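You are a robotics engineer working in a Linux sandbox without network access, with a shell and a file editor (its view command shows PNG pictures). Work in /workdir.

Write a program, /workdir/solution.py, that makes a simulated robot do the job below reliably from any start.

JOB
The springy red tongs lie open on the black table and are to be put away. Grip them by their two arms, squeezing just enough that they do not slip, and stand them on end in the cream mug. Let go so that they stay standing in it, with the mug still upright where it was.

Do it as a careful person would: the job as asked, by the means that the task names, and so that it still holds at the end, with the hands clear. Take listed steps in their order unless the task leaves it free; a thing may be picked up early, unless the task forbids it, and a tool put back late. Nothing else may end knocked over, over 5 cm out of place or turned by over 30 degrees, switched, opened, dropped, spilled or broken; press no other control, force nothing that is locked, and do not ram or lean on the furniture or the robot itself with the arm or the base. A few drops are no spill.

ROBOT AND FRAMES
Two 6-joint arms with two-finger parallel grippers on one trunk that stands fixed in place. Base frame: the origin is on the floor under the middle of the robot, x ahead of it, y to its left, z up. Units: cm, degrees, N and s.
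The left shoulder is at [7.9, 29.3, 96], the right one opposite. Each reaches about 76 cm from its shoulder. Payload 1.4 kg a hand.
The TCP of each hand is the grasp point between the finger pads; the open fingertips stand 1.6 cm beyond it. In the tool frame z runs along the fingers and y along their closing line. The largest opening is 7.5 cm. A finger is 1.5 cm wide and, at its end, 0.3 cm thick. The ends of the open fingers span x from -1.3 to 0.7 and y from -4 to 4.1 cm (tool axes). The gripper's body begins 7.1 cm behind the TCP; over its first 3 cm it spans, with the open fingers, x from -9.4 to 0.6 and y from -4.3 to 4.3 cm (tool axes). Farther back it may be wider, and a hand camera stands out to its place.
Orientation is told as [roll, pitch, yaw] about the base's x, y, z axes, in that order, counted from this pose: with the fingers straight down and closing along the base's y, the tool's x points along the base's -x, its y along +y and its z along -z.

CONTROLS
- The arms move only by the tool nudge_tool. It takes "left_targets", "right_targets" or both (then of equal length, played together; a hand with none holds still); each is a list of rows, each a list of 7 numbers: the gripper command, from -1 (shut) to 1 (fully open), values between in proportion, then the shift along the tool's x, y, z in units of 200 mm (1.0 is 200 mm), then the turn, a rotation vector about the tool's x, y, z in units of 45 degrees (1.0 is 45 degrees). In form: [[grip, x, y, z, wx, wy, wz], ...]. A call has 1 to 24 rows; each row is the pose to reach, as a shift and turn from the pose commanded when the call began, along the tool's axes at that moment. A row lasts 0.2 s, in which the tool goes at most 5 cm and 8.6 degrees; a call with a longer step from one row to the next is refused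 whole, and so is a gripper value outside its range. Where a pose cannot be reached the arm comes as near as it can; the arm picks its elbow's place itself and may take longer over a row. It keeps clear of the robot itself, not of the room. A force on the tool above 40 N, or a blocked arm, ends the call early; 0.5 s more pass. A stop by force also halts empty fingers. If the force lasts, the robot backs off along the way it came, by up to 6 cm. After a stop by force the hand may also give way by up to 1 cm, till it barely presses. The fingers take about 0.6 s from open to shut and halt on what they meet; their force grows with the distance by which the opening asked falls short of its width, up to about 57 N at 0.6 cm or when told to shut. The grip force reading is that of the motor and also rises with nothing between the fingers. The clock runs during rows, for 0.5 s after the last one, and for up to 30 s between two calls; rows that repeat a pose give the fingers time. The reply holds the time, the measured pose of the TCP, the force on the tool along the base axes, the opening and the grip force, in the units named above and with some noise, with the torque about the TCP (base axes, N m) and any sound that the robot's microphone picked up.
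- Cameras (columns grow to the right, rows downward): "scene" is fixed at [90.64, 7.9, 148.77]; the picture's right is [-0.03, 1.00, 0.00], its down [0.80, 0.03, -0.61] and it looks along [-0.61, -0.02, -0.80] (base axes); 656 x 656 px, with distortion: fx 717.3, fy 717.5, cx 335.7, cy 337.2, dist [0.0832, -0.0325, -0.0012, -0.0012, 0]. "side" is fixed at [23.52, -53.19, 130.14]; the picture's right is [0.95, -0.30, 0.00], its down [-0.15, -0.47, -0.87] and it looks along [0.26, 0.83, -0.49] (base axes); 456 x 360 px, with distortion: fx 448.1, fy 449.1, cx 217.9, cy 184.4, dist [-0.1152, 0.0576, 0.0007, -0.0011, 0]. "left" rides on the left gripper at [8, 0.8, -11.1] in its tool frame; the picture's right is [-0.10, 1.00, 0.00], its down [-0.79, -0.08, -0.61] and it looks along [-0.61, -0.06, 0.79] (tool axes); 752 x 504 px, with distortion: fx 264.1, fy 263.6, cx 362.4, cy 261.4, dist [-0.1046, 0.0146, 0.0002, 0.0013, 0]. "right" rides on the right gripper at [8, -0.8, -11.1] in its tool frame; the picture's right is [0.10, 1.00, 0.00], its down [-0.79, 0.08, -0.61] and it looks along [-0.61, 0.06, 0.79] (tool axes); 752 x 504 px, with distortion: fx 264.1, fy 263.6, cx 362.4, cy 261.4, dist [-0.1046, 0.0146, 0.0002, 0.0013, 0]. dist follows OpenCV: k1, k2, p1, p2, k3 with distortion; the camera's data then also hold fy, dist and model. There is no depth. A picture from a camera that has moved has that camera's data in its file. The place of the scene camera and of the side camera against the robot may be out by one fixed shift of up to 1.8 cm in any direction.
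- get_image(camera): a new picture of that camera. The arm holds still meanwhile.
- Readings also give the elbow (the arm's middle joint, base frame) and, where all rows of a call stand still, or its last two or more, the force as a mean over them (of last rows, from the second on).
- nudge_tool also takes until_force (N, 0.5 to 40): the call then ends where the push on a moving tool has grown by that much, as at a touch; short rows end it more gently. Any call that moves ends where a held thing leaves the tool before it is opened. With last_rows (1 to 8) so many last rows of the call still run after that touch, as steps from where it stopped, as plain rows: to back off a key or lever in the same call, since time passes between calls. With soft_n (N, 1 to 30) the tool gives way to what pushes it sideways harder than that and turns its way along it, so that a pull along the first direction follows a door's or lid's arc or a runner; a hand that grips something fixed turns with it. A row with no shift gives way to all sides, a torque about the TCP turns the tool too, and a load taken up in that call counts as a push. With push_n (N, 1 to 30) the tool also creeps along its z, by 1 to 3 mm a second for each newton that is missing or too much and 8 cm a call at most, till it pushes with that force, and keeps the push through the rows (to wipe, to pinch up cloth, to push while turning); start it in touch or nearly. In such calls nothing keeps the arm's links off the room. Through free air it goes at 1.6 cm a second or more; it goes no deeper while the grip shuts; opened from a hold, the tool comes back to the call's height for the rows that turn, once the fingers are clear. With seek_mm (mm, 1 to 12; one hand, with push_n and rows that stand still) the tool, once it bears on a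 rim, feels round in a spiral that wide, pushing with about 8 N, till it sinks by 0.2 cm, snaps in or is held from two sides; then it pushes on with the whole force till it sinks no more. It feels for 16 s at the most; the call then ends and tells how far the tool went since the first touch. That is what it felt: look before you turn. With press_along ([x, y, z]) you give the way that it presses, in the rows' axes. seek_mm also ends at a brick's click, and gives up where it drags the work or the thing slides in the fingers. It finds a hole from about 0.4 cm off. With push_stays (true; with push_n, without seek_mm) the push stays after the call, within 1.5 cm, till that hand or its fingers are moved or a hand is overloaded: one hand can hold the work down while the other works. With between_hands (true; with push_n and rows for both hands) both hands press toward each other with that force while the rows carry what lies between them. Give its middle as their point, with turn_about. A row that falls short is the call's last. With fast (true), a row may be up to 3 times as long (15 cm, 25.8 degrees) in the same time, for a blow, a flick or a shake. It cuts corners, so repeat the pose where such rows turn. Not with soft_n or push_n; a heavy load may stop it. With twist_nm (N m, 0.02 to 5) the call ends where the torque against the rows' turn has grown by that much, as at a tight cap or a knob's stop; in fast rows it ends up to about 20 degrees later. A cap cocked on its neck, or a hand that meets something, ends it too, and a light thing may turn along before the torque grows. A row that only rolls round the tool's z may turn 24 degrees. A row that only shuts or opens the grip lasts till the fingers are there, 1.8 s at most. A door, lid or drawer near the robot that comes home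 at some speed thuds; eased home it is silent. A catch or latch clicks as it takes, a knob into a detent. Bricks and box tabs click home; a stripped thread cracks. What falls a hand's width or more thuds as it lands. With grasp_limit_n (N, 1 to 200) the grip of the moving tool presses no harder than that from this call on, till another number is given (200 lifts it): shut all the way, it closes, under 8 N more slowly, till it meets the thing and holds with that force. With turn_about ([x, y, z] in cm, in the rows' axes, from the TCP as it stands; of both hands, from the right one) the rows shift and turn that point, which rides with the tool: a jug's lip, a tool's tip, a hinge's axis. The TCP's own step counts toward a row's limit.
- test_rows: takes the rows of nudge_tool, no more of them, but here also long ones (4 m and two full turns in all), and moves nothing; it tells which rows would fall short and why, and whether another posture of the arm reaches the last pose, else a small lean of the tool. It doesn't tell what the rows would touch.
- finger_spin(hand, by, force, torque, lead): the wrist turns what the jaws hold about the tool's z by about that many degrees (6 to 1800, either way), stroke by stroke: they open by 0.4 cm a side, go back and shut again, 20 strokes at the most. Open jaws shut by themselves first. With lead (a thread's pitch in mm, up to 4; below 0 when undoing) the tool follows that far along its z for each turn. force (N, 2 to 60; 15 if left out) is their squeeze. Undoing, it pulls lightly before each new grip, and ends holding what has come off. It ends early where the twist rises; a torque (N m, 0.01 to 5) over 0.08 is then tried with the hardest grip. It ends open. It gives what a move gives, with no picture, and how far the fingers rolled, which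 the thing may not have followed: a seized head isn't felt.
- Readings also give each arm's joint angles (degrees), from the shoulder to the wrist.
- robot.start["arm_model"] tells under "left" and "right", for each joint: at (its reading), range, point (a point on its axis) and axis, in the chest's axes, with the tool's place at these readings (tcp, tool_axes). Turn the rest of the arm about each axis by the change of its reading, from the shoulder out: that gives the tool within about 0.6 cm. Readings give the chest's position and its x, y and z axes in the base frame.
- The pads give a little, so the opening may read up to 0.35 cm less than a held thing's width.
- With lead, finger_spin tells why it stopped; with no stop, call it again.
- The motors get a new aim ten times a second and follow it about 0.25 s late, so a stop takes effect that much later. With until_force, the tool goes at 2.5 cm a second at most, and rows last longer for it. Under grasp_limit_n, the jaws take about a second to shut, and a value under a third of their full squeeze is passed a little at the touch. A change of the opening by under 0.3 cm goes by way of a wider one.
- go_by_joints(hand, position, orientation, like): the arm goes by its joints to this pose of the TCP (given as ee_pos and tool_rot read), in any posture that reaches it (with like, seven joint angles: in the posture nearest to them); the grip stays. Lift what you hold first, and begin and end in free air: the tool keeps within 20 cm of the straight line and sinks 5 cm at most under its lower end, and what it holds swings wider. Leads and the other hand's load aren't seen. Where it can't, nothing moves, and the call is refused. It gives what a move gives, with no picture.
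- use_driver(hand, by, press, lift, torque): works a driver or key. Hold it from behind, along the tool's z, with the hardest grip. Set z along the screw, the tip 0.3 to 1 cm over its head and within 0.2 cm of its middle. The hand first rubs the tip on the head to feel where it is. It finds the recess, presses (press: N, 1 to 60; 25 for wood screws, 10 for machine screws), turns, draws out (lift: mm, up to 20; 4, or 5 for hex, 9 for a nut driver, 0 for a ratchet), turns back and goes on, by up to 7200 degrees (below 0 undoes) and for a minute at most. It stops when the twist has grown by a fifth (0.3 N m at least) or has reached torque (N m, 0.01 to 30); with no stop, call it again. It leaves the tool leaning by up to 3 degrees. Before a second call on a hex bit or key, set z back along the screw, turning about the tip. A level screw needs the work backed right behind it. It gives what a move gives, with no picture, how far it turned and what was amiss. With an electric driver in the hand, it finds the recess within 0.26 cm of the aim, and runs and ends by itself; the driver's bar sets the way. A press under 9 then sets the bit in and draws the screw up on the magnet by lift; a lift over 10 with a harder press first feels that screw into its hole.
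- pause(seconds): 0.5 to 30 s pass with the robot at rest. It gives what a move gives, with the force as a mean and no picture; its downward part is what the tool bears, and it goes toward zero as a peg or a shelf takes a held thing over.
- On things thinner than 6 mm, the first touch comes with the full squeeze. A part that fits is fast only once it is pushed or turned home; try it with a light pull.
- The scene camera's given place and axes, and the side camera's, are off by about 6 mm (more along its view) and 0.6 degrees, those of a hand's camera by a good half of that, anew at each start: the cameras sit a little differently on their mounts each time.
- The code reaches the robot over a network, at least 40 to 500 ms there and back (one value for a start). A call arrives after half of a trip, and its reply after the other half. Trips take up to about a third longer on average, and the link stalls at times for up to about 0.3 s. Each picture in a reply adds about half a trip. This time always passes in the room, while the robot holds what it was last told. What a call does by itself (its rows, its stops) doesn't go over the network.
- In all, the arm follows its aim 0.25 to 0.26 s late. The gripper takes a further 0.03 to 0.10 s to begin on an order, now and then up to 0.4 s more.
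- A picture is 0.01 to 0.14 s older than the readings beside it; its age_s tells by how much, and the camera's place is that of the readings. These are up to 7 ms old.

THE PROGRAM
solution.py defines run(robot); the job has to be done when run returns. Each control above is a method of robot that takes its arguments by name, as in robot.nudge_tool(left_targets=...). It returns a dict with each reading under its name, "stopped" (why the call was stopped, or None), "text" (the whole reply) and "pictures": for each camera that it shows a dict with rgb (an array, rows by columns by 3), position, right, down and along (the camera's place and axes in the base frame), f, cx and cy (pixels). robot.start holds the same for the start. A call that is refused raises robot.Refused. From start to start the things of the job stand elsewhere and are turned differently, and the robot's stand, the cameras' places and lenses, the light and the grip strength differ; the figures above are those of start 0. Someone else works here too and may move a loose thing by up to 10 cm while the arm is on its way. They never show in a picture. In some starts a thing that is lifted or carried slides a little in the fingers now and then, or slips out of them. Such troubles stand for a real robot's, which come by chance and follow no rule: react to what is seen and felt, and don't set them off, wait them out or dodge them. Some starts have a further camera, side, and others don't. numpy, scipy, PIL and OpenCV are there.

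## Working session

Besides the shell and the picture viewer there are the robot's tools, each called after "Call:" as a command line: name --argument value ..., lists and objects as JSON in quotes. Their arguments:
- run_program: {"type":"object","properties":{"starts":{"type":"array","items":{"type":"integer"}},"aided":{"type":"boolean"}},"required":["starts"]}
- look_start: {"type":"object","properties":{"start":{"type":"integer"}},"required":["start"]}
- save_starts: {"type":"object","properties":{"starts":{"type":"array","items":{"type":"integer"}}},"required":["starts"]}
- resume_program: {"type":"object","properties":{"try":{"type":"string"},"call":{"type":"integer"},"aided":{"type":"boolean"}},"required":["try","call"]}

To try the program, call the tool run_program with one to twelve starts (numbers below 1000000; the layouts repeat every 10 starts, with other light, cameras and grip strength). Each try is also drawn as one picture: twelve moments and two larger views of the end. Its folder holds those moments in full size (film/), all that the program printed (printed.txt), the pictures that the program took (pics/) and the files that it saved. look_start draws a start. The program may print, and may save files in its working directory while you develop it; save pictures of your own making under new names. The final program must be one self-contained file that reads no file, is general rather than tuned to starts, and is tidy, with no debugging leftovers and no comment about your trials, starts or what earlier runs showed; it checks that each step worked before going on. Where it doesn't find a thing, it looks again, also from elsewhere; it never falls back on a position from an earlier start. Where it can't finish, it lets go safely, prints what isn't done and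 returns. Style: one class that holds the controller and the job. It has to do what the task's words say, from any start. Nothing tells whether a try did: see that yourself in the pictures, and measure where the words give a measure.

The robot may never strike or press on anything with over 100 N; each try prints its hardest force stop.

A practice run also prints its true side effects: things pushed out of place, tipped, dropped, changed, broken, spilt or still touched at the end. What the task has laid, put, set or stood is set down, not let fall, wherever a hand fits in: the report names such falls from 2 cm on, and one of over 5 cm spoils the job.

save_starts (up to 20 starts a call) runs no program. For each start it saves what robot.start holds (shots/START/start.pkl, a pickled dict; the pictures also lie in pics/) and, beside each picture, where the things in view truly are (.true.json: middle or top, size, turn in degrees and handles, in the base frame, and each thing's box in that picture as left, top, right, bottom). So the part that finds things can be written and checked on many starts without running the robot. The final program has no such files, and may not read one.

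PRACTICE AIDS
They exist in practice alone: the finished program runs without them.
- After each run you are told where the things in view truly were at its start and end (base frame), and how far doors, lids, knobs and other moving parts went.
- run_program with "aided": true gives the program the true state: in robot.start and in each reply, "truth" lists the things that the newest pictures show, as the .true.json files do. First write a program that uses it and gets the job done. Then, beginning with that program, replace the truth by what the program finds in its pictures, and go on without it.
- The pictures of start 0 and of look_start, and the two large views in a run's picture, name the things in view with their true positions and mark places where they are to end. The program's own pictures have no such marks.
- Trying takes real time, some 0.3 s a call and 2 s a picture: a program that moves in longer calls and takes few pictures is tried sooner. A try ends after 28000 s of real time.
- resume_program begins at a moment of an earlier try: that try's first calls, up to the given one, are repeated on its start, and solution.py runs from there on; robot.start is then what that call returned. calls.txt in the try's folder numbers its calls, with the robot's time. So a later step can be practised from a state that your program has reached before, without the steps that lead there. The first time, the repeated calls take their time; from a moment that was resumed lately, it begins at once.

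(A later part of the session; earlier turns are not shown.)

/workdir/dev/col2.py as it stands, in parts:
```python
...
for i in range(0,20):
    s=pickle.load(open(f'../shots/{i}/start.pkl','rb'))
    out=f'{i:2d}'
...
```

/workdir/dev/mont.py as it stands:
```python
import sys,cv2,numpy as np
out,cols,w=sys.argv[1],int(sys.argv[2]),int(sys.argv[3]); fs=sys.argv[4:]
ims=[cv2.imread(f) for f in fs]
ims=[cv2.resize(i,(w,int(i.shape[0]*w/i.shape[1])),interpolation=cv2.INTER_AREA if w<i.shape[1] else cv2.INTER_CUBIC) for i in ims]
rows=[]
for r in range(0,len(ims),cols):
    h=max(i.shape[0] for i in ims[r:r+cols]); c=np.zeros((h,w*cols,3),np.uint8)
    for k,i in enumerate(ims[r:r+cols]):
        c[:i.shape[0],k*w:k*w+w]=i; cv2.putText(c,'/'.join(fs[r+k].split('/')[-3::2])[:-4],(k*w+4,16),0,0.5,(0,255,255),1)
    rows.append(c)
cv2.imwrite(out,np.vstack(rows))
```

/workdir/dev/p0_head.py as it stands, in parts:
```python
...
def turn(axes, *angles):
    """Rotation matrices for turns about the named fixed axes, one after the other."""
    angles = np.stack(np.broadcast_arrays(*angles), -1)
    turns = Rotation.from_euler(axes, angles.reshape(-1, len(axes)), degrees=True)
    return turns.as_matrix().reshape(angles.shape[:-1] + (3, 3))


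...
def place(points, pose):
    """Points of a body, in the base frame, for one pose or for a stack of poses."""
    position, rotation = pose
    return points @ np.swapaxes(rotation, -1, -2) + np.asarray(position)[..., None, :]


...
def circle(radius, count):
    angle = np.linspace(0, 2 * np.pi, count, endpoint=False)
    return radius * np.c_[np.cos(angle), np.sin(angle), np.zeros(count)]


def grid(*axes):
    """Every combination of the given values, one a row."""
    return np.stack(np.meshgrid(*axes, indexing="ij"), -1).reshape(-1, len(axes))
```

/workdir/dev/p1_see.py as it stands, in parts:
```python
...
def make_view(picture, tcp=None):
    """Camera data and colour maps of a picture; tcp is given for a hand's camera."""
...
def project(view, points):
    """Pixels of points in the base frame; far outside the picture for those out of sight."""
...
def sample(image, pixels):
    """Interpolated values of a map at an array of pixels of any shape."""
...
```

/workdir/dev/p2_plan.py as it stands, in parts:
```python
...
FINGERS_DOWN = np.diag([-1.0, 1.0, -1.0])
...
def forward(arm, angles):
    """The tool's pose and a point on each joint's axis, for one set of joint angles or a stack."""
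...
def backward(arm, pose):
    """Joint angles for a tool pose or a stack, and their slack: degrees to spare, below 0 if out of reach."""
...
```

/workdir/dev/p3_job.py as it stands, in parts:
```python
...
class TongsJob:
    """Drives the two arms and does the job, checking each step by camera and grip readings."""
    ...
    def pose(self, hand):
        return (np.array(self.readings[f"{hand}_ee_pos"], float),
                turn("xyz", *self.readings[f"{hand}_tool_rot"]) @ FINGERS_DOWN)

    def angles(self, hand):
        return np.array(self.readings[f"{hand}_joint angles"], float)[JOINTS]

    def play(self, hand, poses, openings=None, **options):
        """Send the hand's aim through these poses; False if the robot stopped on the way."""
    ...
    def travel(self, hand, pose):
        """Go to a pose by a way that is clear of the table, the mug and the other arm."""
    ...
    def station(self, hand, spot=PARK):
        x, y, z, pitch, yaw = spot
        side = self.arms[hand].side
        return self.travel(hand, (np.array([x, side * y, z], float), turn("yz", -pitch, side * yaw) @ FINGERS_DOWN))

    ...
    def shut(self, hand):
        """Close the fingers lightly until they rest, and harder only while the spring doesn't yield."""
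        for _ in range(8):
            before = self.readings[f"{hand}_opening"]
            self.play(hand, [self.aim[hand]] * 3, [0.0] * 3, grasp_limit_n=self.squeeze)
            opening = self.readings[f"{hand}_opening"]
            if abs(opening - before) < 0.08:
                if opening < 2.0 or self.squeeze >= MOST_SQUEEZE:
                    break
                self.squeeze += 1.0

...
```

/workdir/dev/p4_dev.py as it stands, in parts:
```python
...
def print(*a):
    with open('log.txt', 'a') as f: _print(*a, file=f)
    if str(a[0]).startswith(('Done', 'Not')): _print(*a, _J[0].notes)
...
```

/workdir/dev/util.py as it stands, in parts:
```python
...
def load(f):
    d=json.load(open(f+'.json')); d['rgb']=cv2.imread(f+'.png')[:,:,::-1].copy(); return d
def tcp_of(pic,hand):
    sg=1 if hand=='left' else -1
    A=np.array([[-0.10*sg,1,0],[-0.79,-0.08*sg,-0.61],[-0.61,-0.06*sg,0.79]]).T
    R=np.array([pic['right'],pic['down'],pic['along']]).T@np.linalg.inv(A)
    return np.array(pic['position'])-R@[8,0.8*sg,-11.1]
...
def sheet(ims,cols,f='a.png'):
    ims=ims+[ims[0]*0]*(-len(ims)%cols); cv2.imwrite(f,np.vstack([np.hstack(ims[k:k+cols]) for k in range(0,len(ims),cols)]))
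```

View /workdir/runs/008_start7/film.png

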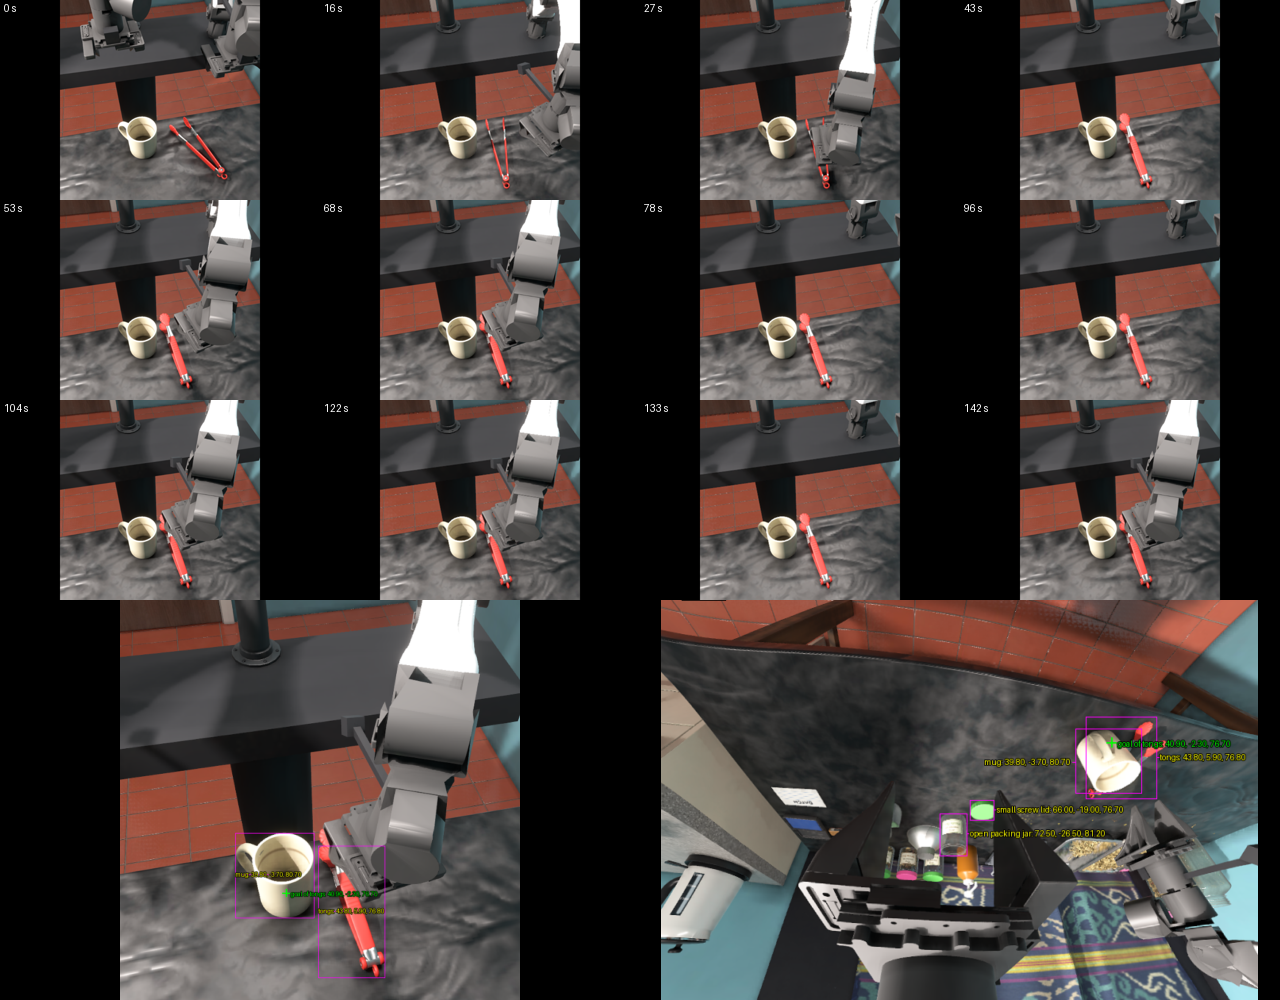

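```bash
cd /workdir/dev; ls ../runs/008_start7/pics/*_left.png | head -12; python3 mont.py a.png 2 752 $(ls ../runs/008_start7/pics/*_left.png | sed -n 6,9p); python3 - <<'E'
import json,glob
print({tuple(t['size']) for f in glob.glob('../shots/*/pics/000_scene.true.json') for t in json.load(open(f))['things'] if t['name'] in('tongs','mug')})
exec(open('util.py').read())
for f in sorted(glob.glob('../runs/008_start7/pics/*_left.png'))[5:9]:
    p=load(f[:-4]); print(f,tcp_of(p,'left'))
E
```

```text
../runs/008_start7/pics/000_left.png
../runs/008_start7/pics/003_left.png
../runs/008_start7/pics/011_left.png
../runs/008_start7/pics/014_left.png
../runs/008_start7/pics/019_left.png
../runs/008_start7/pics/024_left.png
../runs/008_start7/pics/030_left.png
../runs/008_start7/pics/034_left.png
../runs/008_start7/pics/039_left.png
../runs/008_start7/pics/046_left.png
../runs/008_start7/pics/053_left.png
../runs/008_start7/pics/057_left.png
{(11.6, 7.8, 9.5), (20.4, 3.8, 3.0)}
../runs/008_start7/pics/024_left.png [44.96  8.37 89.67]
../runs/008_start7/pics/030_left.png [45.11  8.76 81.92]
../runs/008_start7/pics/034_left.png [45.11  7.09 77.93]
../runs/008_start7/pics/039_left.png [43.87  9.7  86.36]
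```

View /workdir/dev/a.png

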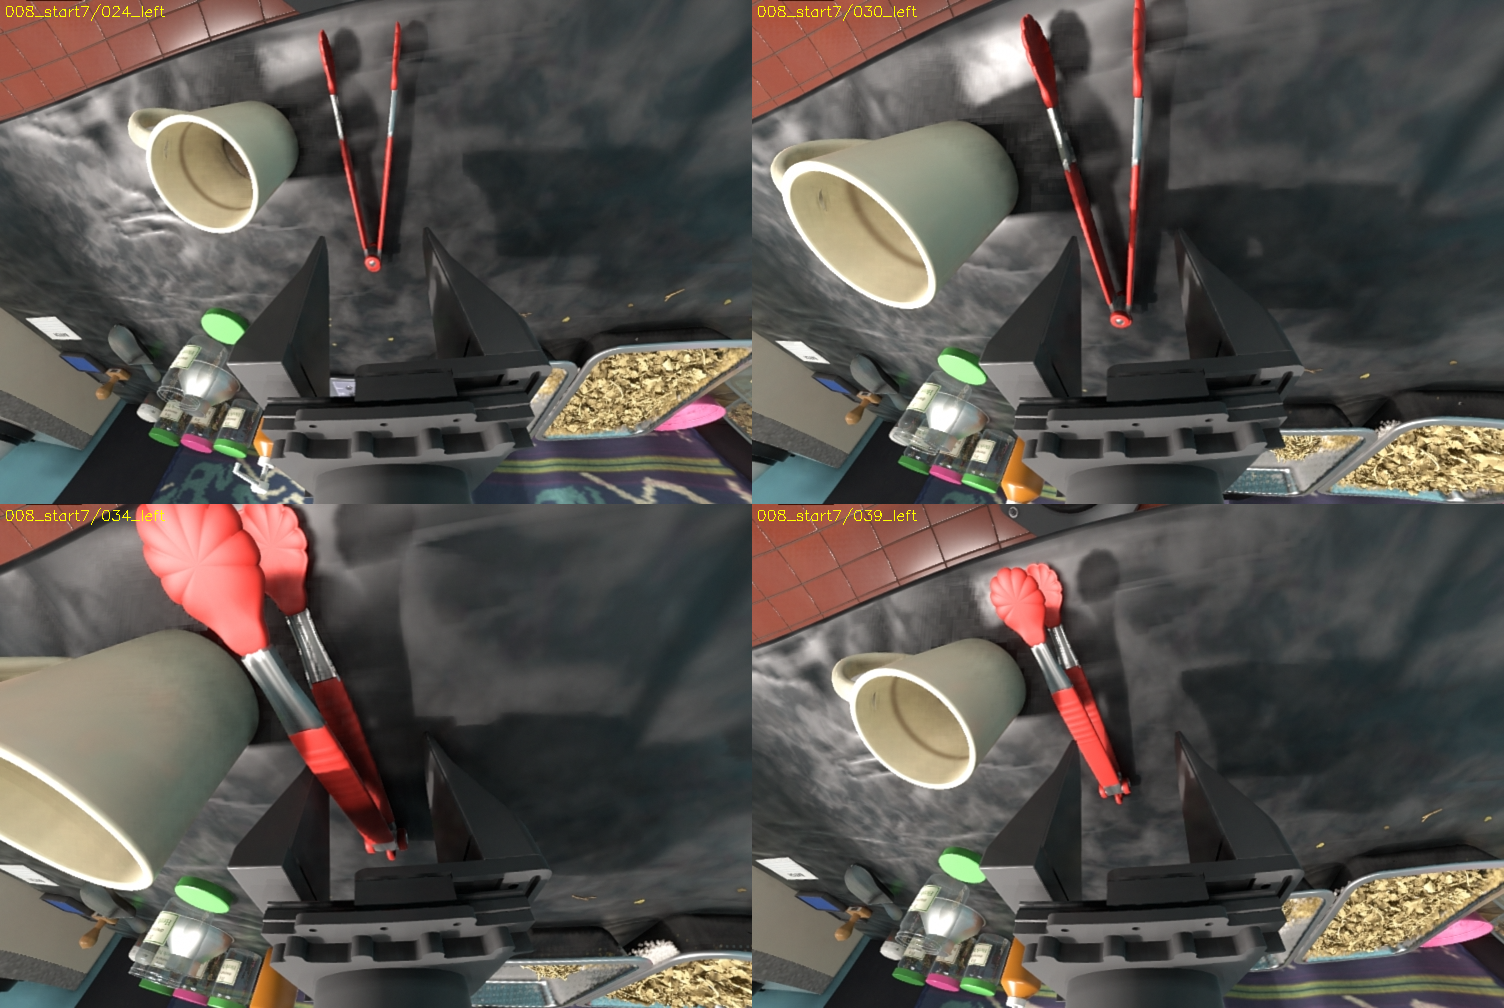

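```bash
cd /workdir/dev; cat > e3.py <<'E'

np.set_printoptions(precision=2, suppress=True, linewidth=200)
import pickle
def run(robot):
    j=TongsJob(robot); h='left'; arm=j.arms[h]; L=[]
    j.station('right')
    base=np.array([46,10,90.]),turn('yz',-10,170)@FINGERS_DOWN
    if backward(arm,base)[1]<0: base=np.array([46,10,90.]),turn('yz',0,-6)@FINGERS_DOWN
    j.travel(h,base); q0=backward(arm,base)[0]
    def go(dq,tag,n=3):
        qa=backward(arm,j.aim[h])[0]; q=q0+dq
        j.play(h,[forward(arm,qa+(q-qa)*k/n)[0] for k in range(1,n+1)])
        L.append((tag,j.readings['time_s'],np.array(dq,float),backward(arm,j.pose(h))[0]-q0,j.angles(h)-q0))
    go(np.zeros(6),'hold'); go(np.zeros(6),'hold')
    for a in [4,4,4,3.5,3,2.5,2,1.5,1,.5,0,-.5,-1,-1,-1,-4,-4,-3.5,-3,-2.5,-2,-1.5,-1,-.5,0,0,0]: go(np.ones(6)*a,'all')
    for k in range(6):
        d=np.zeros(6); d[k]=3; go(d,f'j{k}'); go(d*0,f'j{k}')
    for a in (3,-2.4,1.9,-1.5,1.1,-.8,.5,-.3,0): go(np.ones(6)*a,'dec',2)
    robot.pause(seconds=10); go(np.zeros(6),'wait')
    with open('log.txt','w') as f:
        print(q0,file=f)
        for t in L: print(t[0],t[1],t[2],t[3],t[4]-t[3],file=f)
E
cat p0_head.py p1_see.py p2_plan.py p3_job.py e3.py > ../solution.py
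```

```text
(no output)
```

Call:
run_program --starts '[7,10]' --aided true

```text
start 7: the program ran to its end; ended at 82 s after 54 calls; force stops 0; side effects: none; picture: runs/009_start7/film.png
truly, at the start (base frame, cm): tongs middle [44.9, 11.7, 77.5], turned -158.0 degrees; mug middle [39.8, -3.7, 80.7], turned -129.0 degrees
truly, at the end (base frame, cm): tongs middle [44.9, 11.7, 77.5], turned -158.0 degrees; used mug top [40.9, -2.3, 76.7], turned -129.0 degrees; mug middle [39.8, -3.7, 80.7], turned -129.0 degrees; small screw lid middle [66.0, -19.0, 76.7], turned -90.0 degrees; scale tare button middle [82.1, -1.5, 77.7], slid to -0.0 (shut 0.0, open 0.2); scale power button middle [84.2, -1.5, 77.7], slid to -0.0 (shut 0.0, open 0.2); stalk tray middle [86.6, 21.4, 78.2], turned -90.0 degrees
truly, parts that move: scale tare button slides from 0 (shut) to 2 (open) mm: -0 at the start, -0 to -0 on the way, -0 at the end; scale power button slides from 0 (shut) to 2 (open) mm: -0 at the start, -0 to -0 on the way, -0 at the end

start 10: the program ran to its end; ended at 81 s after 54 calls; force stops 0; side effects: none; picture: runs/009_start10/film.png
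truly, at the start (base frame, cm): tongs middle [45.7, 6.9, 77.5], turned 53.0 degrees; used mug top [65.8, 4.1, 76.7], turned -97.0 degrees; mug middle [65.6, 2.3, 80.7], turned -97.0 degrees; small screw lid middle [71.0, -14.0, 76.7], turned -90.0 degrees
truly, at the end (base frame, cm): tongs middle [45.7, 6.9, 77.5], turned 53.0 degrees; used mug top [65.8, 4.1, 76.7], turned -97.0 degrees; mug middle [65.6, 2.3, 80.7], turned -97.0 degrees; small screw lid middle [71.0, -14.0, 76.7], turned -90.0 degrees; scale tare button middle [87.1, 3.6, 77.7], slid to -0.0 (shut 0.0, open 0.2)
truly, parts that move: scale tare button slides from 0 (shut) to 2 (open) mm: -0 at the start, -0 to -0 on the way, -0 at the end; scale power button slides from 0 (shut) to 2 (open) mm: -0 at the start, -0 to -0 on the way, -0 at the end
```

```bash
cd /workdir/dev; python3 - <<'E'
import re
A=open('../runs/009_start7/log.txt').read().splitlines(); B=open('../runs/009_start10/log.txt').read().splitlines()
print(A[0],B[0])
for a,b in zip(A[1:],B[1:]):
    pa=re.findall(r'\[(.*?)\]',a); pb=re.findall(r'\[(.*?)\]',b)
    c=max((float(x) for x in pa[0].split()),key=abs)
    print(a.split()[0],c,'|',' '.join('%5.2f'%float(x) for x in pa[1].split()),'|',' '.join('%5.2f'%float(x) for x in pb[1].split()))
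print(A[5])
E
```

```text
[24.76 55.72 40.86 83.42 90.   18.76] [24.75 55.81 40.71 83.48 90.   18.75]
hold 0.0 |  0.12 -0.88  0.77 -0.55  0.23  0.22 | -0.22 -0.25 -0.50  0.44  0.00 -0.22
hold 0.0 |  0.07 -1.11  1.12 -0.89  0.20  0.27 | -0.22 -0.24 -0.54  0.46  0.00 -0.22
all 4.0 |  3.69  3.16  3.73  3.95  3.73  3.67 |  3.84  3.41  3.99  3.13  3.74  3.74
all 4.0 |  3.68  3.16  4.15  3.84  3.71  3.65 |  3.85  3.34  4.19  3.00  3.74  3.75
all 4.0 |  3.78  3.06  4.29  3.81  3.69  3.74 |  3.85  3.34  4.19  3.00  3.74  3.75
all 3.5 |  3.62  3.48  3.69  3.60  3.53  3.70 |  3.64  3.35  3.75  2.85  3.65  3.77
all 3.0 |  3.12  3.22  3.36  2.71  3.24  3.26 |  3.25  3.41  3.18  2.93  3.24  3.39
all 2.5 |  2.62  3.02  1.63  3.28  2.68  2.71 |  2.73  3.39  2.20  2.69  2.93  3.01
all 2.0 |  2.24  2.76  1.93  2.54  2.34  2.44 |  2.27  2.98  1.63  2.44  2.43  2.28
all 1.5 |  1.75  2.14  0.99  1.97  1.91  2.01 |  1.74  2.18  0.63  2.13  1.77  1.89
all 1.0 |  1.14  1.42  1.54  0.78  1.18  1.51 |  1.21  1.59  0.54  1.26  1.43  1.19
all 0.5 |  0.78  1.18 -0.54  1.18  0.95  0.78 |  0.72  1.34  0.43  0.53  0.77  1.01
all 0.0 |  0.15  0.85 -0.76  0.46  0.34  0.45 |  0.28  0.83  0.15  0.14  0.46  0.38
all -0.5 | -0.25  0.31 -0.80 -0.18 -0.10 -0.35 | -0.31  0.33 -1.46  0.08 -0.29 -0.41
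all -1.0 | -0.58 -0.04 -1.13 -0.79 -0.51 -0.48 | -0.77 -0.17 -0.95 -0.90 -0.70 -0.48
all -1.0 | -0.77 -0.02 -1.37 -0.67 -0.48 -0.58 | -0.79 -0.04 -1.23 -0.74 -0.70 -0.50
all -1.0 | -0.79  0.16 -1.72 -0.40 -0.52 -0.60 | -0.81 -0.02 -1.28 -0.72 -0.70 -0.52
all -4.0 | -3.95 -4.16 -2.32 -4.82 -3.61 -3.96 | -3.86 -3.28 -4.20 -3.98 -3.72 -3.67
all -4.0 | -3.93 -3.93 -3.52 -4.26 -3.60 -3.96 | -3.87 -3.35 -3.96 -3.93 -3.68 -3.67
all -3.5 | -3.63 -3.99 -2.92 -4.02 -3.65 -3.61 | -3.61 -3.13 -4.61 -2.76 -3.58 -3.68
all -3.0 | -3.13 -3.69 -2.08 -3.43 -3.25 -3.26 | -3.25 -3.07 -2.82 -3.17 -3.23 -3.57
all -2.5 | -2.80 -3.23 -2.29 -2.64 -3.05 -2.70 | -2.80 -2.80 -2.42 -2.69 -2.94 -2.89
all -2.0 | -2.27 -2.71 -0.88 -2.66 -2.41 -2.13 | -2.22 -2.07 -2.45 -1.70 -2.32 -2.18
all -1.5 | -1.68 -2.42 -0.44 -2.18 -1.81 -1.82 | -1.78 -2.00 -0.73 -1.94 -1.91 -1.71
all -1.0 | -1.17 -1.48 -1.08 -1.09 -1.25 -1.09 | -1.28 -1.44 -0.59 -1.17 -1.51 -1.29
all -0.5 | -0.66 -0.85 -0.43 -0.33 -0.74 -0.87 | -0.79 -1.25 -0.37 -0.96 -0.85 -1.00
all 0.0 | -0.13 -0.17  0.18 -0.24 -0.35 -0.03 | -0.17 -0.73  0.72 -0.40 -0.28 -0.37
all 0.0 | -0.11 -0.29  0.39 -0.42 -0.31 -0.01 | -0.19 -0.70  0.61 -0.32 -0.29 -0.39
all 0.0 | -0.12 -0.34  0.47 -0.44 -0.31 -0.02 | -0.19 -0.70  0.61 -0.32 -0.29 -0.39
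j0 3.0 |  2.79 -0.11  1.09 -0.51 -0.16  0.09 |  2.81 -0.34  0.18 -0.08 -0.12  0.11
j0 0.0 |  0.25 -0.33  1.02 -0.63 -0.13 -0.05 |  0.21 -0.11 -0.69  0.36 -0.06  0.01
j1 3.0 |  0.23  2.14  1.02 -0.47 -0.18  0.11 |  0.19  2.23  0.38 -0.17  0.02 -0.03
j1 0.0 |  0.14  1.00 -0.26  0.36 -0.17  0.03 |  0.03  0.90 -0.27  0.19 -0.07 -0.07
j2 3.0 |  0.27  0.45  3.79 -0.44 -0.03  0.14 |  0.07  0.17  2.93  0.18  0.04  0.04
j2 0.0 |  0.16  0.01  0.72 -0.22 -0.07  0.06 |  0.02 -0.07  0.12  0.14 -0.06  0.02
j3 3.0 |  0.08  0.04  0.38  2.81 -0.15  0.06 |  0.07 -0.09  0.39  2.64 -0.05 -0.05
j3 0.0 |  0.19  0.09 -0.19  0.31  0.03  0.09 |  0.08 -0.15  0.20  0.17  0.03 -0.02
j4 3.0 |  0.29 -0.01  0.24  0.00  2.56  0.11 | -0.03  0.14 -0.83  0.64  2.34 -0.01
j4 0.0 |  0.16 -0.26  0.04 -0.03  0.19  0.06 |  0.02 -0.04 -0.23  0.05  0.29 -0.08
j5 3.0 |  0.13 -0.05  0.54 -0.10  0.17  2.83 | -0.05  0.11  0.01  0.20 -0.02  2.45
j5 0.0 |  0.06 -0.03 -0.60  0.31  0.00  0.16 | -0.03  0.26  0.45 -0.17  0.02  0.66
dec 3.0 |  2.64  2.65  2.20  3.17  2.47  2.32 |  2.72  2.21  3.03  2.83  2.55  2.39
dec -2.4 | -2.03 -1.01 -2.85 -2.50 -2.03 -1.80 | -2.26 -1.88 -1.60 -2.76 -1.96 -1.82
dec 1.9 |  2.07  1.97  0.64  2.45  1.50  2.02 |  1.64  1.31  1.37  1.99  1.36  1.59
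dec -1.5 | -1.18 -0.15 -2.16 -1.08 -1.13 -1.30 | -1.42 -0.32 -1.51 -1.09 -1.28 -1.23
dec 1.1 |  1.18  0.95  0.01  1.65  0.76  1.06 |  0.85  0.19  1.64  0.68  0.80  0.84
dec -0.8 | -0.47  0.91 -2.95  0.84 -0.45 -0.48 | -0.69  0.05 -0.45 -0.67 -0.38 -0.49
dec 0.5 |  0.32  0.96 -0.03  0.84  0.24  0.11 |  0.07  0.22  0.31  0.67  0.12  0.07
dec -0.3 | -0.14  0.62 -0.39  0.21 -0.25 -0.15 | -0.26  0.23 -0.35 -0.10 -0.03 -0.06
dec 0.0 | -0.04  0.33  0.30 -0.02 -0.10 -0.04 | -0.10  0.42 -0.46  0.35 -0.00  0.00
wait 0.0 | -0.11  0.22  0.39 -0.14 -0.16 -0.11 | -0.11  0.40 -0.41  0.20 -0.06 -0.01
all 11.6 [4. 4. 4. 4. 4. 4.] [3.78 3.06 4.29 3.81 3.69 3.74] [ 0.06  0.22 -0.35  0.17  0.01 -0.  ]
```

```bash
cd /workdir/dev; cat > f1.py <<'E'
exec(open('util.py').read())
ims=[]
for i in map(int,sys.argv[1:]):
    s=pickle.load(open(f'../shots/{i}/start.pkl','rb'))
    for h in('left','right'):
        p=s['pictures'][h]; tool=np.array(s[h+'_ee_pos']),turn('xyz',*s[h+'_tool_rot'])@FINGERS_DOWN
        v=make_view(p,tool[0]); o=s[h+'_opening']/2
        pts=np.array([[0.7,sg*(o+d),z] for sg in(-1,1) for d,z in((0,1.6),(0.3,1.6),(0,-1),(0,-3),(0,-5))])
        px=project(v,place(pts,tool)); c=project(v,tool[0][None])[0]
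        im=(255*(p['rgb'][:,:,::-1]/255.)**0.6).astype(np.uint8); sc=1.2
        im=cv2.warpAffine(im,np.array([[sc,0,240-sc*c[0]],[0,sc,70-sc*c[1]]]),(480,230),flags=cv2.INTER_CUBIC).copy()
        for q in (px-c)*sc+[240,70]: cv2.circle(im,tuple(q.round().astype(int)),1,(0,255,0),-1)
        cv2.putText(im,f'{i}{h}',(2,14),0,0.45,(0,255,255),1); ims.append(im)
sheet(ims,4)
E
python3 f1.py 0 1 2 3 4 5 7 10 12 13
```

```text
(no output)
```

View /workdir/dev/a.png

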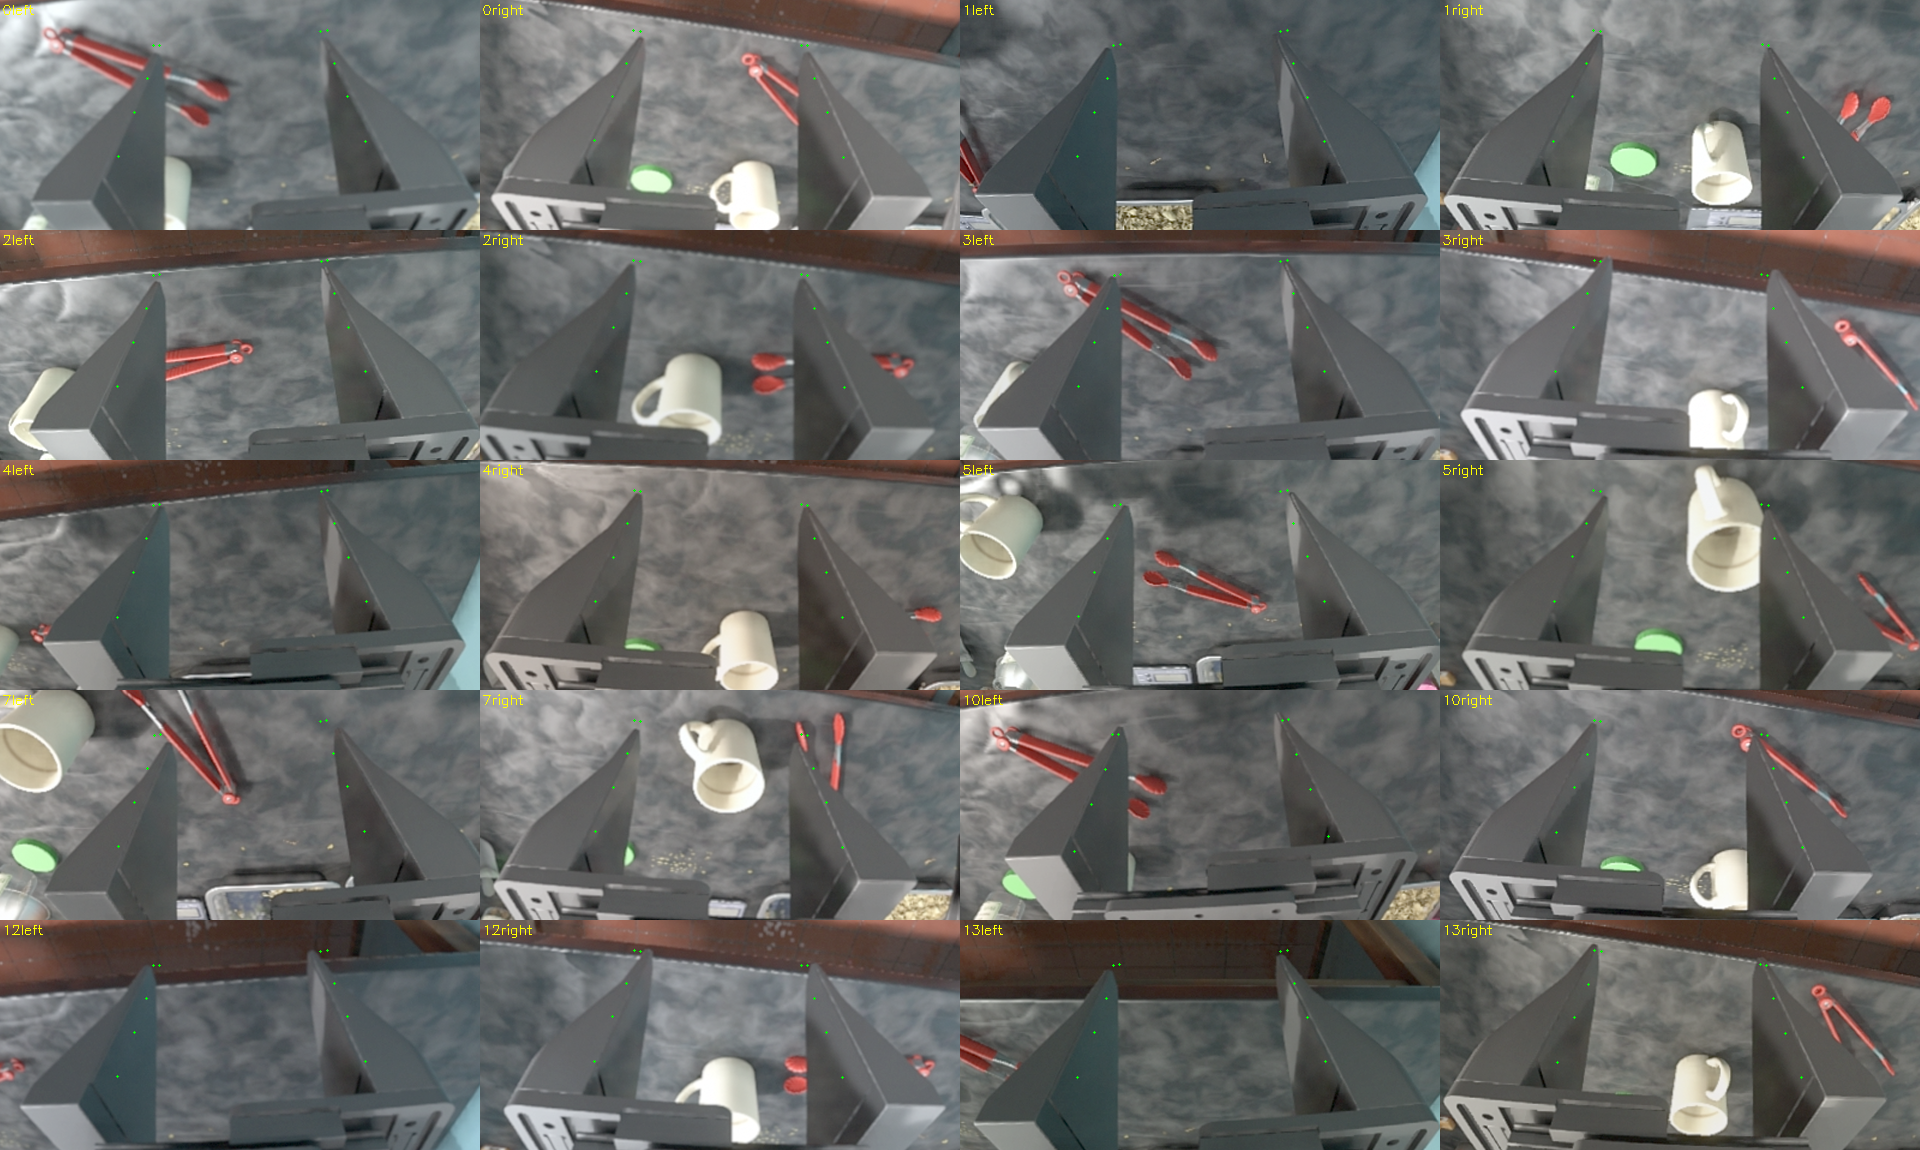

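```bash
cd /workdir/dev; cat > f2.py <<'E'
exec(open('util.py').read())
import os
D=[]
for i in range(20):
    s=pickle.load(open(f'../shots/{i}/start.pkl','rb'))
    for h in('left','right'):
        p=s['pictures'][h]; tool=np.array(s[h+'_ee_pos']),turn('xyz',*s[h+'_tool_rot'])@FINGERS_DOWN
        v=make_view(p,tool[0]); v.rgb=p['rgb']; v.tool=tool; v.o=s[h+'_opening']/2; v.name=f'{i}{h}'; v.hand=h
        L=np.log(cv2.GaussianBlur(p['rgb'].astype(np.float32),(0,0),0.9)+15); v.L=L
        v.G=np.sqrt(np.sqrt((cv2.Sobel(L,-1,1,0)**2+cv2.Sobel(L,-1,0,1)**2).sum(2))); D.append(v)
def maps(v,sh):
    out=[]
    for sg in(-1,1):
        g=grid(np.arange(3,-8,-0.025),np.arange(2,-7,-0.025)); P=np.c_[g[:,1],np.full(len(g),sg*v.o),g[:,0]]
        out.append(sample(v.G,project(v,place(P-sh,v.tool))).reshape(440,360))
        g=grid(np.arange(3,-8,-0.025),np.arange(-1,5,0.025)); P=np.c_[np.full(len(g),0.6),sg*(v.o+g[:,1]),g[:,0]]
        out.append(sample(v.G,project(v,place(P-sh,v.tool))).reshape(440,240))
    return np.hstack(out)
def show(ms):
    im=cv2.cvtColor(np.clip(np.vstack(ms)*255,0,255).astype(np.uint8),cv2.COLOR_GRAY2BGR)
    im[::40,::4]=(0,255,255); im[::4,::40]=(0,255,255); cv2.imwrite('a.png',cv2.resize(im,None,fx=1.3,fy=1.3))
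if __name__=='__main__':
    N={v.name:v for v in D}
    show([maps(N['5right'],np.zeros(3)),np.mean([maps(v,np.zeros(3)) for v in D],0)*1.5])
E
python3 f2.py
```

```text
(no output)
```

View /workdir/dev/a.png

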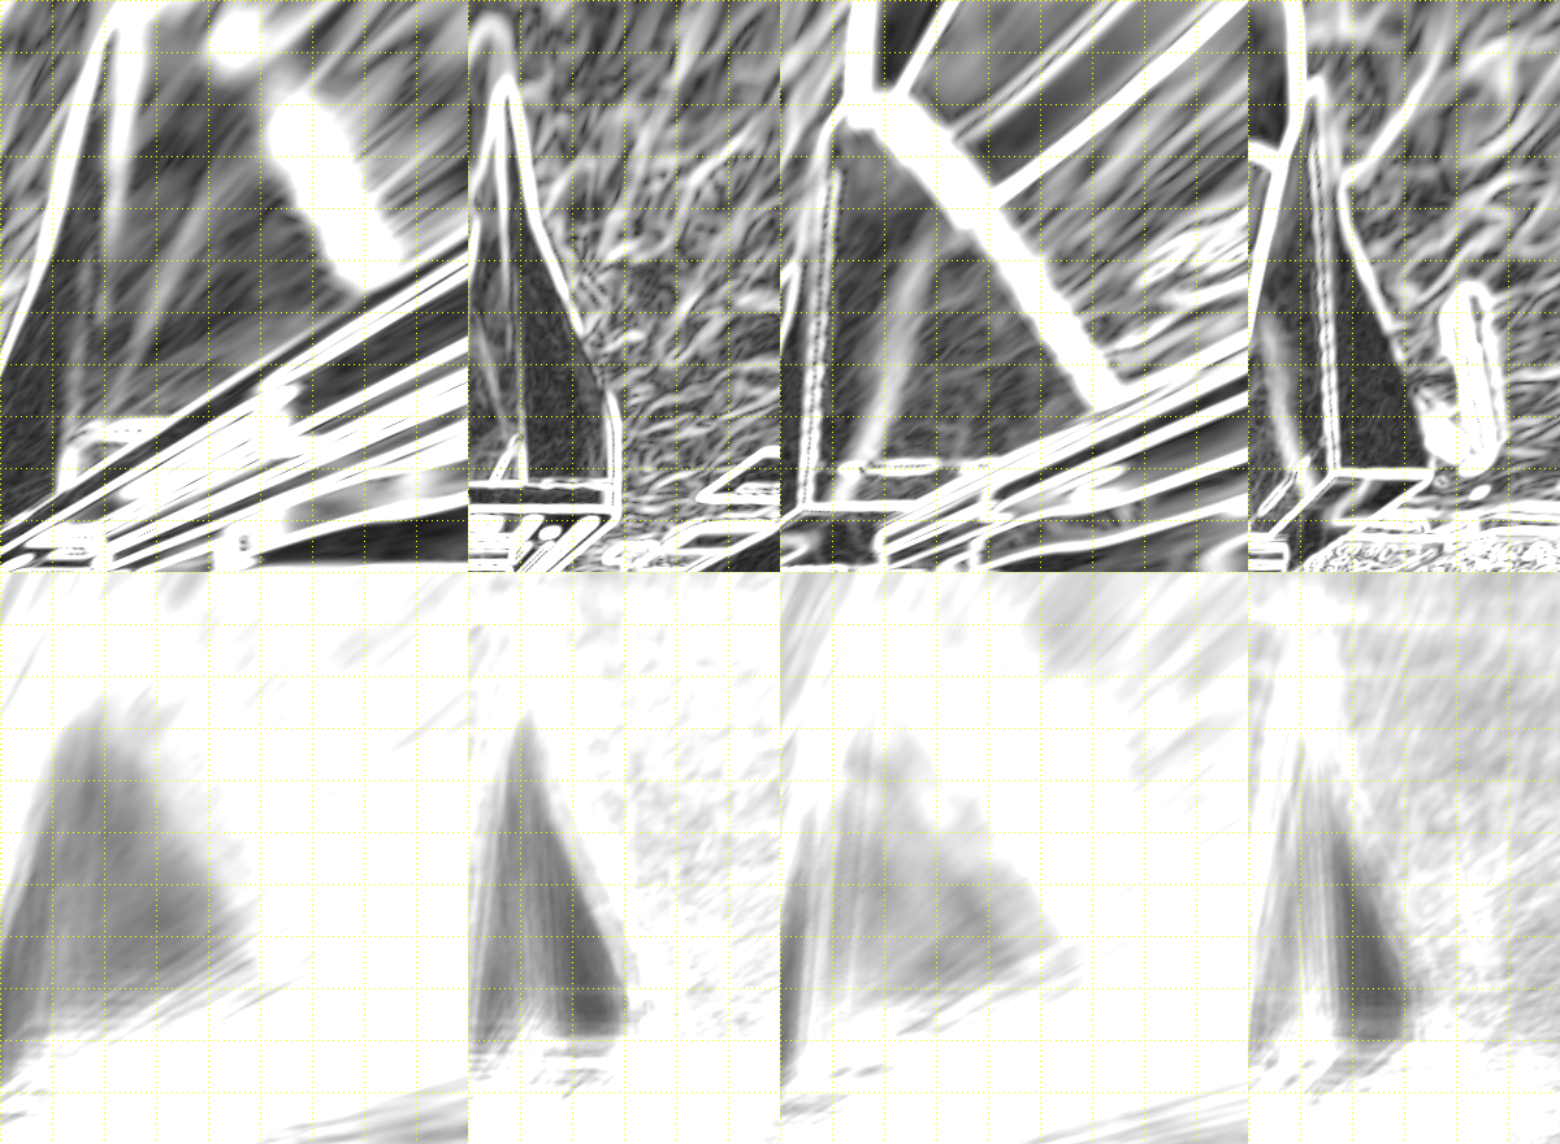

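```bash
cd /workdir/dev; cat > f3.py <<'E'
exec(open('f2.py').read().split("if __name__")[0])
from scipy.optimize import minimize
Z=np.arange(1.0,-5.1,-0.5)
outer=np.c_[np.full(len(Z),0.6),np.interp(-Z,[-1,0,1,2,3,4,5],[.25,.45,.65,1.1,1.55,1.95,2.1]),Z]
front=np.c_[np.full(len(Z),0.6),0*Z,Z][2:]
Zb=Z[1:9]; back=np.c_[np.interp(-Zb,[-1,3],[-1.5,-4.4]),0*Zb,Zb]
lines=[outer,front,back]
def pts(v,lines):
    P=[];N=[]
    for sg in(-1,1):
        for l in lines:
            q=(l+[0,v.o,0])*[1,sg,1]; P.append(q); t=np.gradient(project(v,place(q,v.tool)),axis=0); N.append(t[:,::-1]*[1,-1]/np.linalg.norm(t,axis=1,keepdims=True))
    return np.vstack(P),np.vstack(N)
def resp(v,P,N,sh):
    px=project(v,place(P-sh[...,None,:],v.tool))
    return np.sqrt(np.minimum(np.linalg.norm(sample(v.L,px+1.3*N)-sample(v.L,px-1.3*N),axis=-1),0.5))
G=grid(*[np.arange(-1.5,1.51,0.125)]*3); F=grid(*[np.arange(-.12,.121,0.03)]*3)
for it in range(4):
    S=[];sc=[]
    for v in D:
        P,N=pts(v,lines); r=resp(v,P,N,G).mean(1)-0.01*(G**2).sum(1); g=G[r.argmax()]+F; r=resp(v,P,N,g).mean(1); S.append(g[r.argmax()]); sc.append(r.max())
    S=np.array(S); m=np.median(S,0) if it<2 else S.mean(0); print(it,'mean',m,'sd',S.std(0),np.mean(sc)); S-=m*[1,0,1]
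    for li,(l,ax,rng) in enumerate(zip(lines,(1,0,0),(0.35,0.5,1.0))):
        offs=np.linspace(-rng,rng,29); tot=np.zeros((len(offs),len(l)))
        for k,o in enumerate(offs):
            l2=l.copy(); l2[:,ax]+=o
            for v,sh in zip(D,S):
                P,N=pts(v,[l2]); tot[k]+=resp(v,P,N,sh).reshape(2,-1).sum(0)
        l[:,ax]+=offs[tot.argmax(0)]; l[:,ax]=np.polyval(np.polyfit(l[:,2],l[:,ax],5 if li==0 else 1),l[:,2])
        if it==3: print(l[:,ax],(tot.max(0)/80))
for v,sh,s in zip(D,S,sc): print(v.name,sh,round(s,2),end=' | ')
def mm(v,sh):
    m=maps(v,sh); return m if v.hand=='right' else np.hstack([m[:,600:],m[:,:600]])
show([np.mean([mm(v,sh) for v,sh in zip(D,S)],0)*0.9])
E
time python3 f3.py
```

```text
0 mean [-0.28 -0.01  0.64] sd [0.22 0.25 0.39] 0.4801616
1 mean [ 0.    0.   -0.07] sd [0.24 0.25 0.4 ] 0.5352416
2 mean [ 0.01 -0.01  0.03] sd [0.24 0.26 0.4 ] 0.51330423
3 mean [ 0.    0.   -0.02] sd [0.25 0.26 0.43] 0.5174862
[0.39 0.48 0.55 0.63 0.76 0.92 1.12 1.34 1.56 1.78 1.98 2.17 2.36] [0.62 0.62 0.61 0.59 0.57 0.58 0.57 0.55 0.56 0.55 0.55 0.5  0.51]
[1.41 1.38 1.35 1.32 1.29 1.26 1.22 1.19 1.16 1.13 1.1 ] [0.58 0.55 0.5  0.47 0.43 0.38 0.37 0.39 0.38 0.38 0.38]
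[-1.52 -1.83 -2.14 -2.45 -2.76 -3.07 -3.38 -3.69] [0.61 0.63 0.65 0.66 0.66 0.67 0.67 0.67]
0left [ 0.12 -0.03  0.42] 0.53 | 0right [ 0.25 -0.12 -0.14] 0.54 | 1left [-0.13  0.34  0.24] 0.47 | 1right [-0.04 -0.18  0.05] 0.56 | 2left [ 0.15 -0.03  0.14] 0.54 | 2right [-0.07  0.18  0.15] 0.49 | 3left [-0.31  0.06  0.48] 0.53 | 3right [-0.35 -0.5  -0.1 ] 0.54 | 4left [ 0.37 -0.03 -0.7 ] 0.46 | 4right [-0.06 -0.1   0.01] 0.54 | 5left [-0.   -0.34  0.02] 0.55 | 5right [ 0.37 -0.32 -0.36] 0.49 | 6left [-0.16 -0.03  0.14] 0.54 | 6right [-0.41 -0.12  0.76] 0.55 | 7left [-0.   -0.62  0.67] 0.52 | 7right [ 0.44  0.1  -0.14] 0.5 | 8left [-0.38  0.12  0.7 ] 0.54 | 8right [0.09 0.41 0.14] 0.49 | 9left [-0.03  0.03  0.05] 0.52 | 9right [-0.32 -0.03 -0.35] 0.54 | 10left [ 0.15  0.03 -1.1 ] 0.51 | 10right [ 0.22  0.25 -0.36] 0.52 | 11left [ 0.28 -0.25 -0.04] 0.49 | 11right [-0.31  0.1   0.61] 0.53 | 12left [-0.   0.5 -0.2] 0.49 | 12right [-0.1  -0.53 -0.29] 0.52 | 13left [-0.16  0.22  0.39] 0.5 | 13right [-0.38  0.12 -0.11] 0.53 | 14left [0.03 0.18 0.02] 0.52 | 14right [ 0.19  0.15 -0.33] 0.55 | 15left [-0.31 -0.15  0.76] 0.53 | 15right [-0.28  0.15  0.45] 0.52 | 16left [ 0.15  0.   -0.14] 0.53 | 16right [-0.16 -0.1  -0.08] 0.57 | 17left [-0.25  0.41  0.36] 0.48 | 17right [0.18 0.07 0.02] 0.51 | 18left [ 0.25 -0.06 -0.26] 0.49 | 18right [ 0.31 -0.32 -0.86] 0.44 | 19left [ 0.62  0.12 -0.7 ] 0.5 | 19right [-0.    0.47 -0.42] 0.54 | 
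real	0m30.119s
user	0m27.863s
sys	0m3.334s
```

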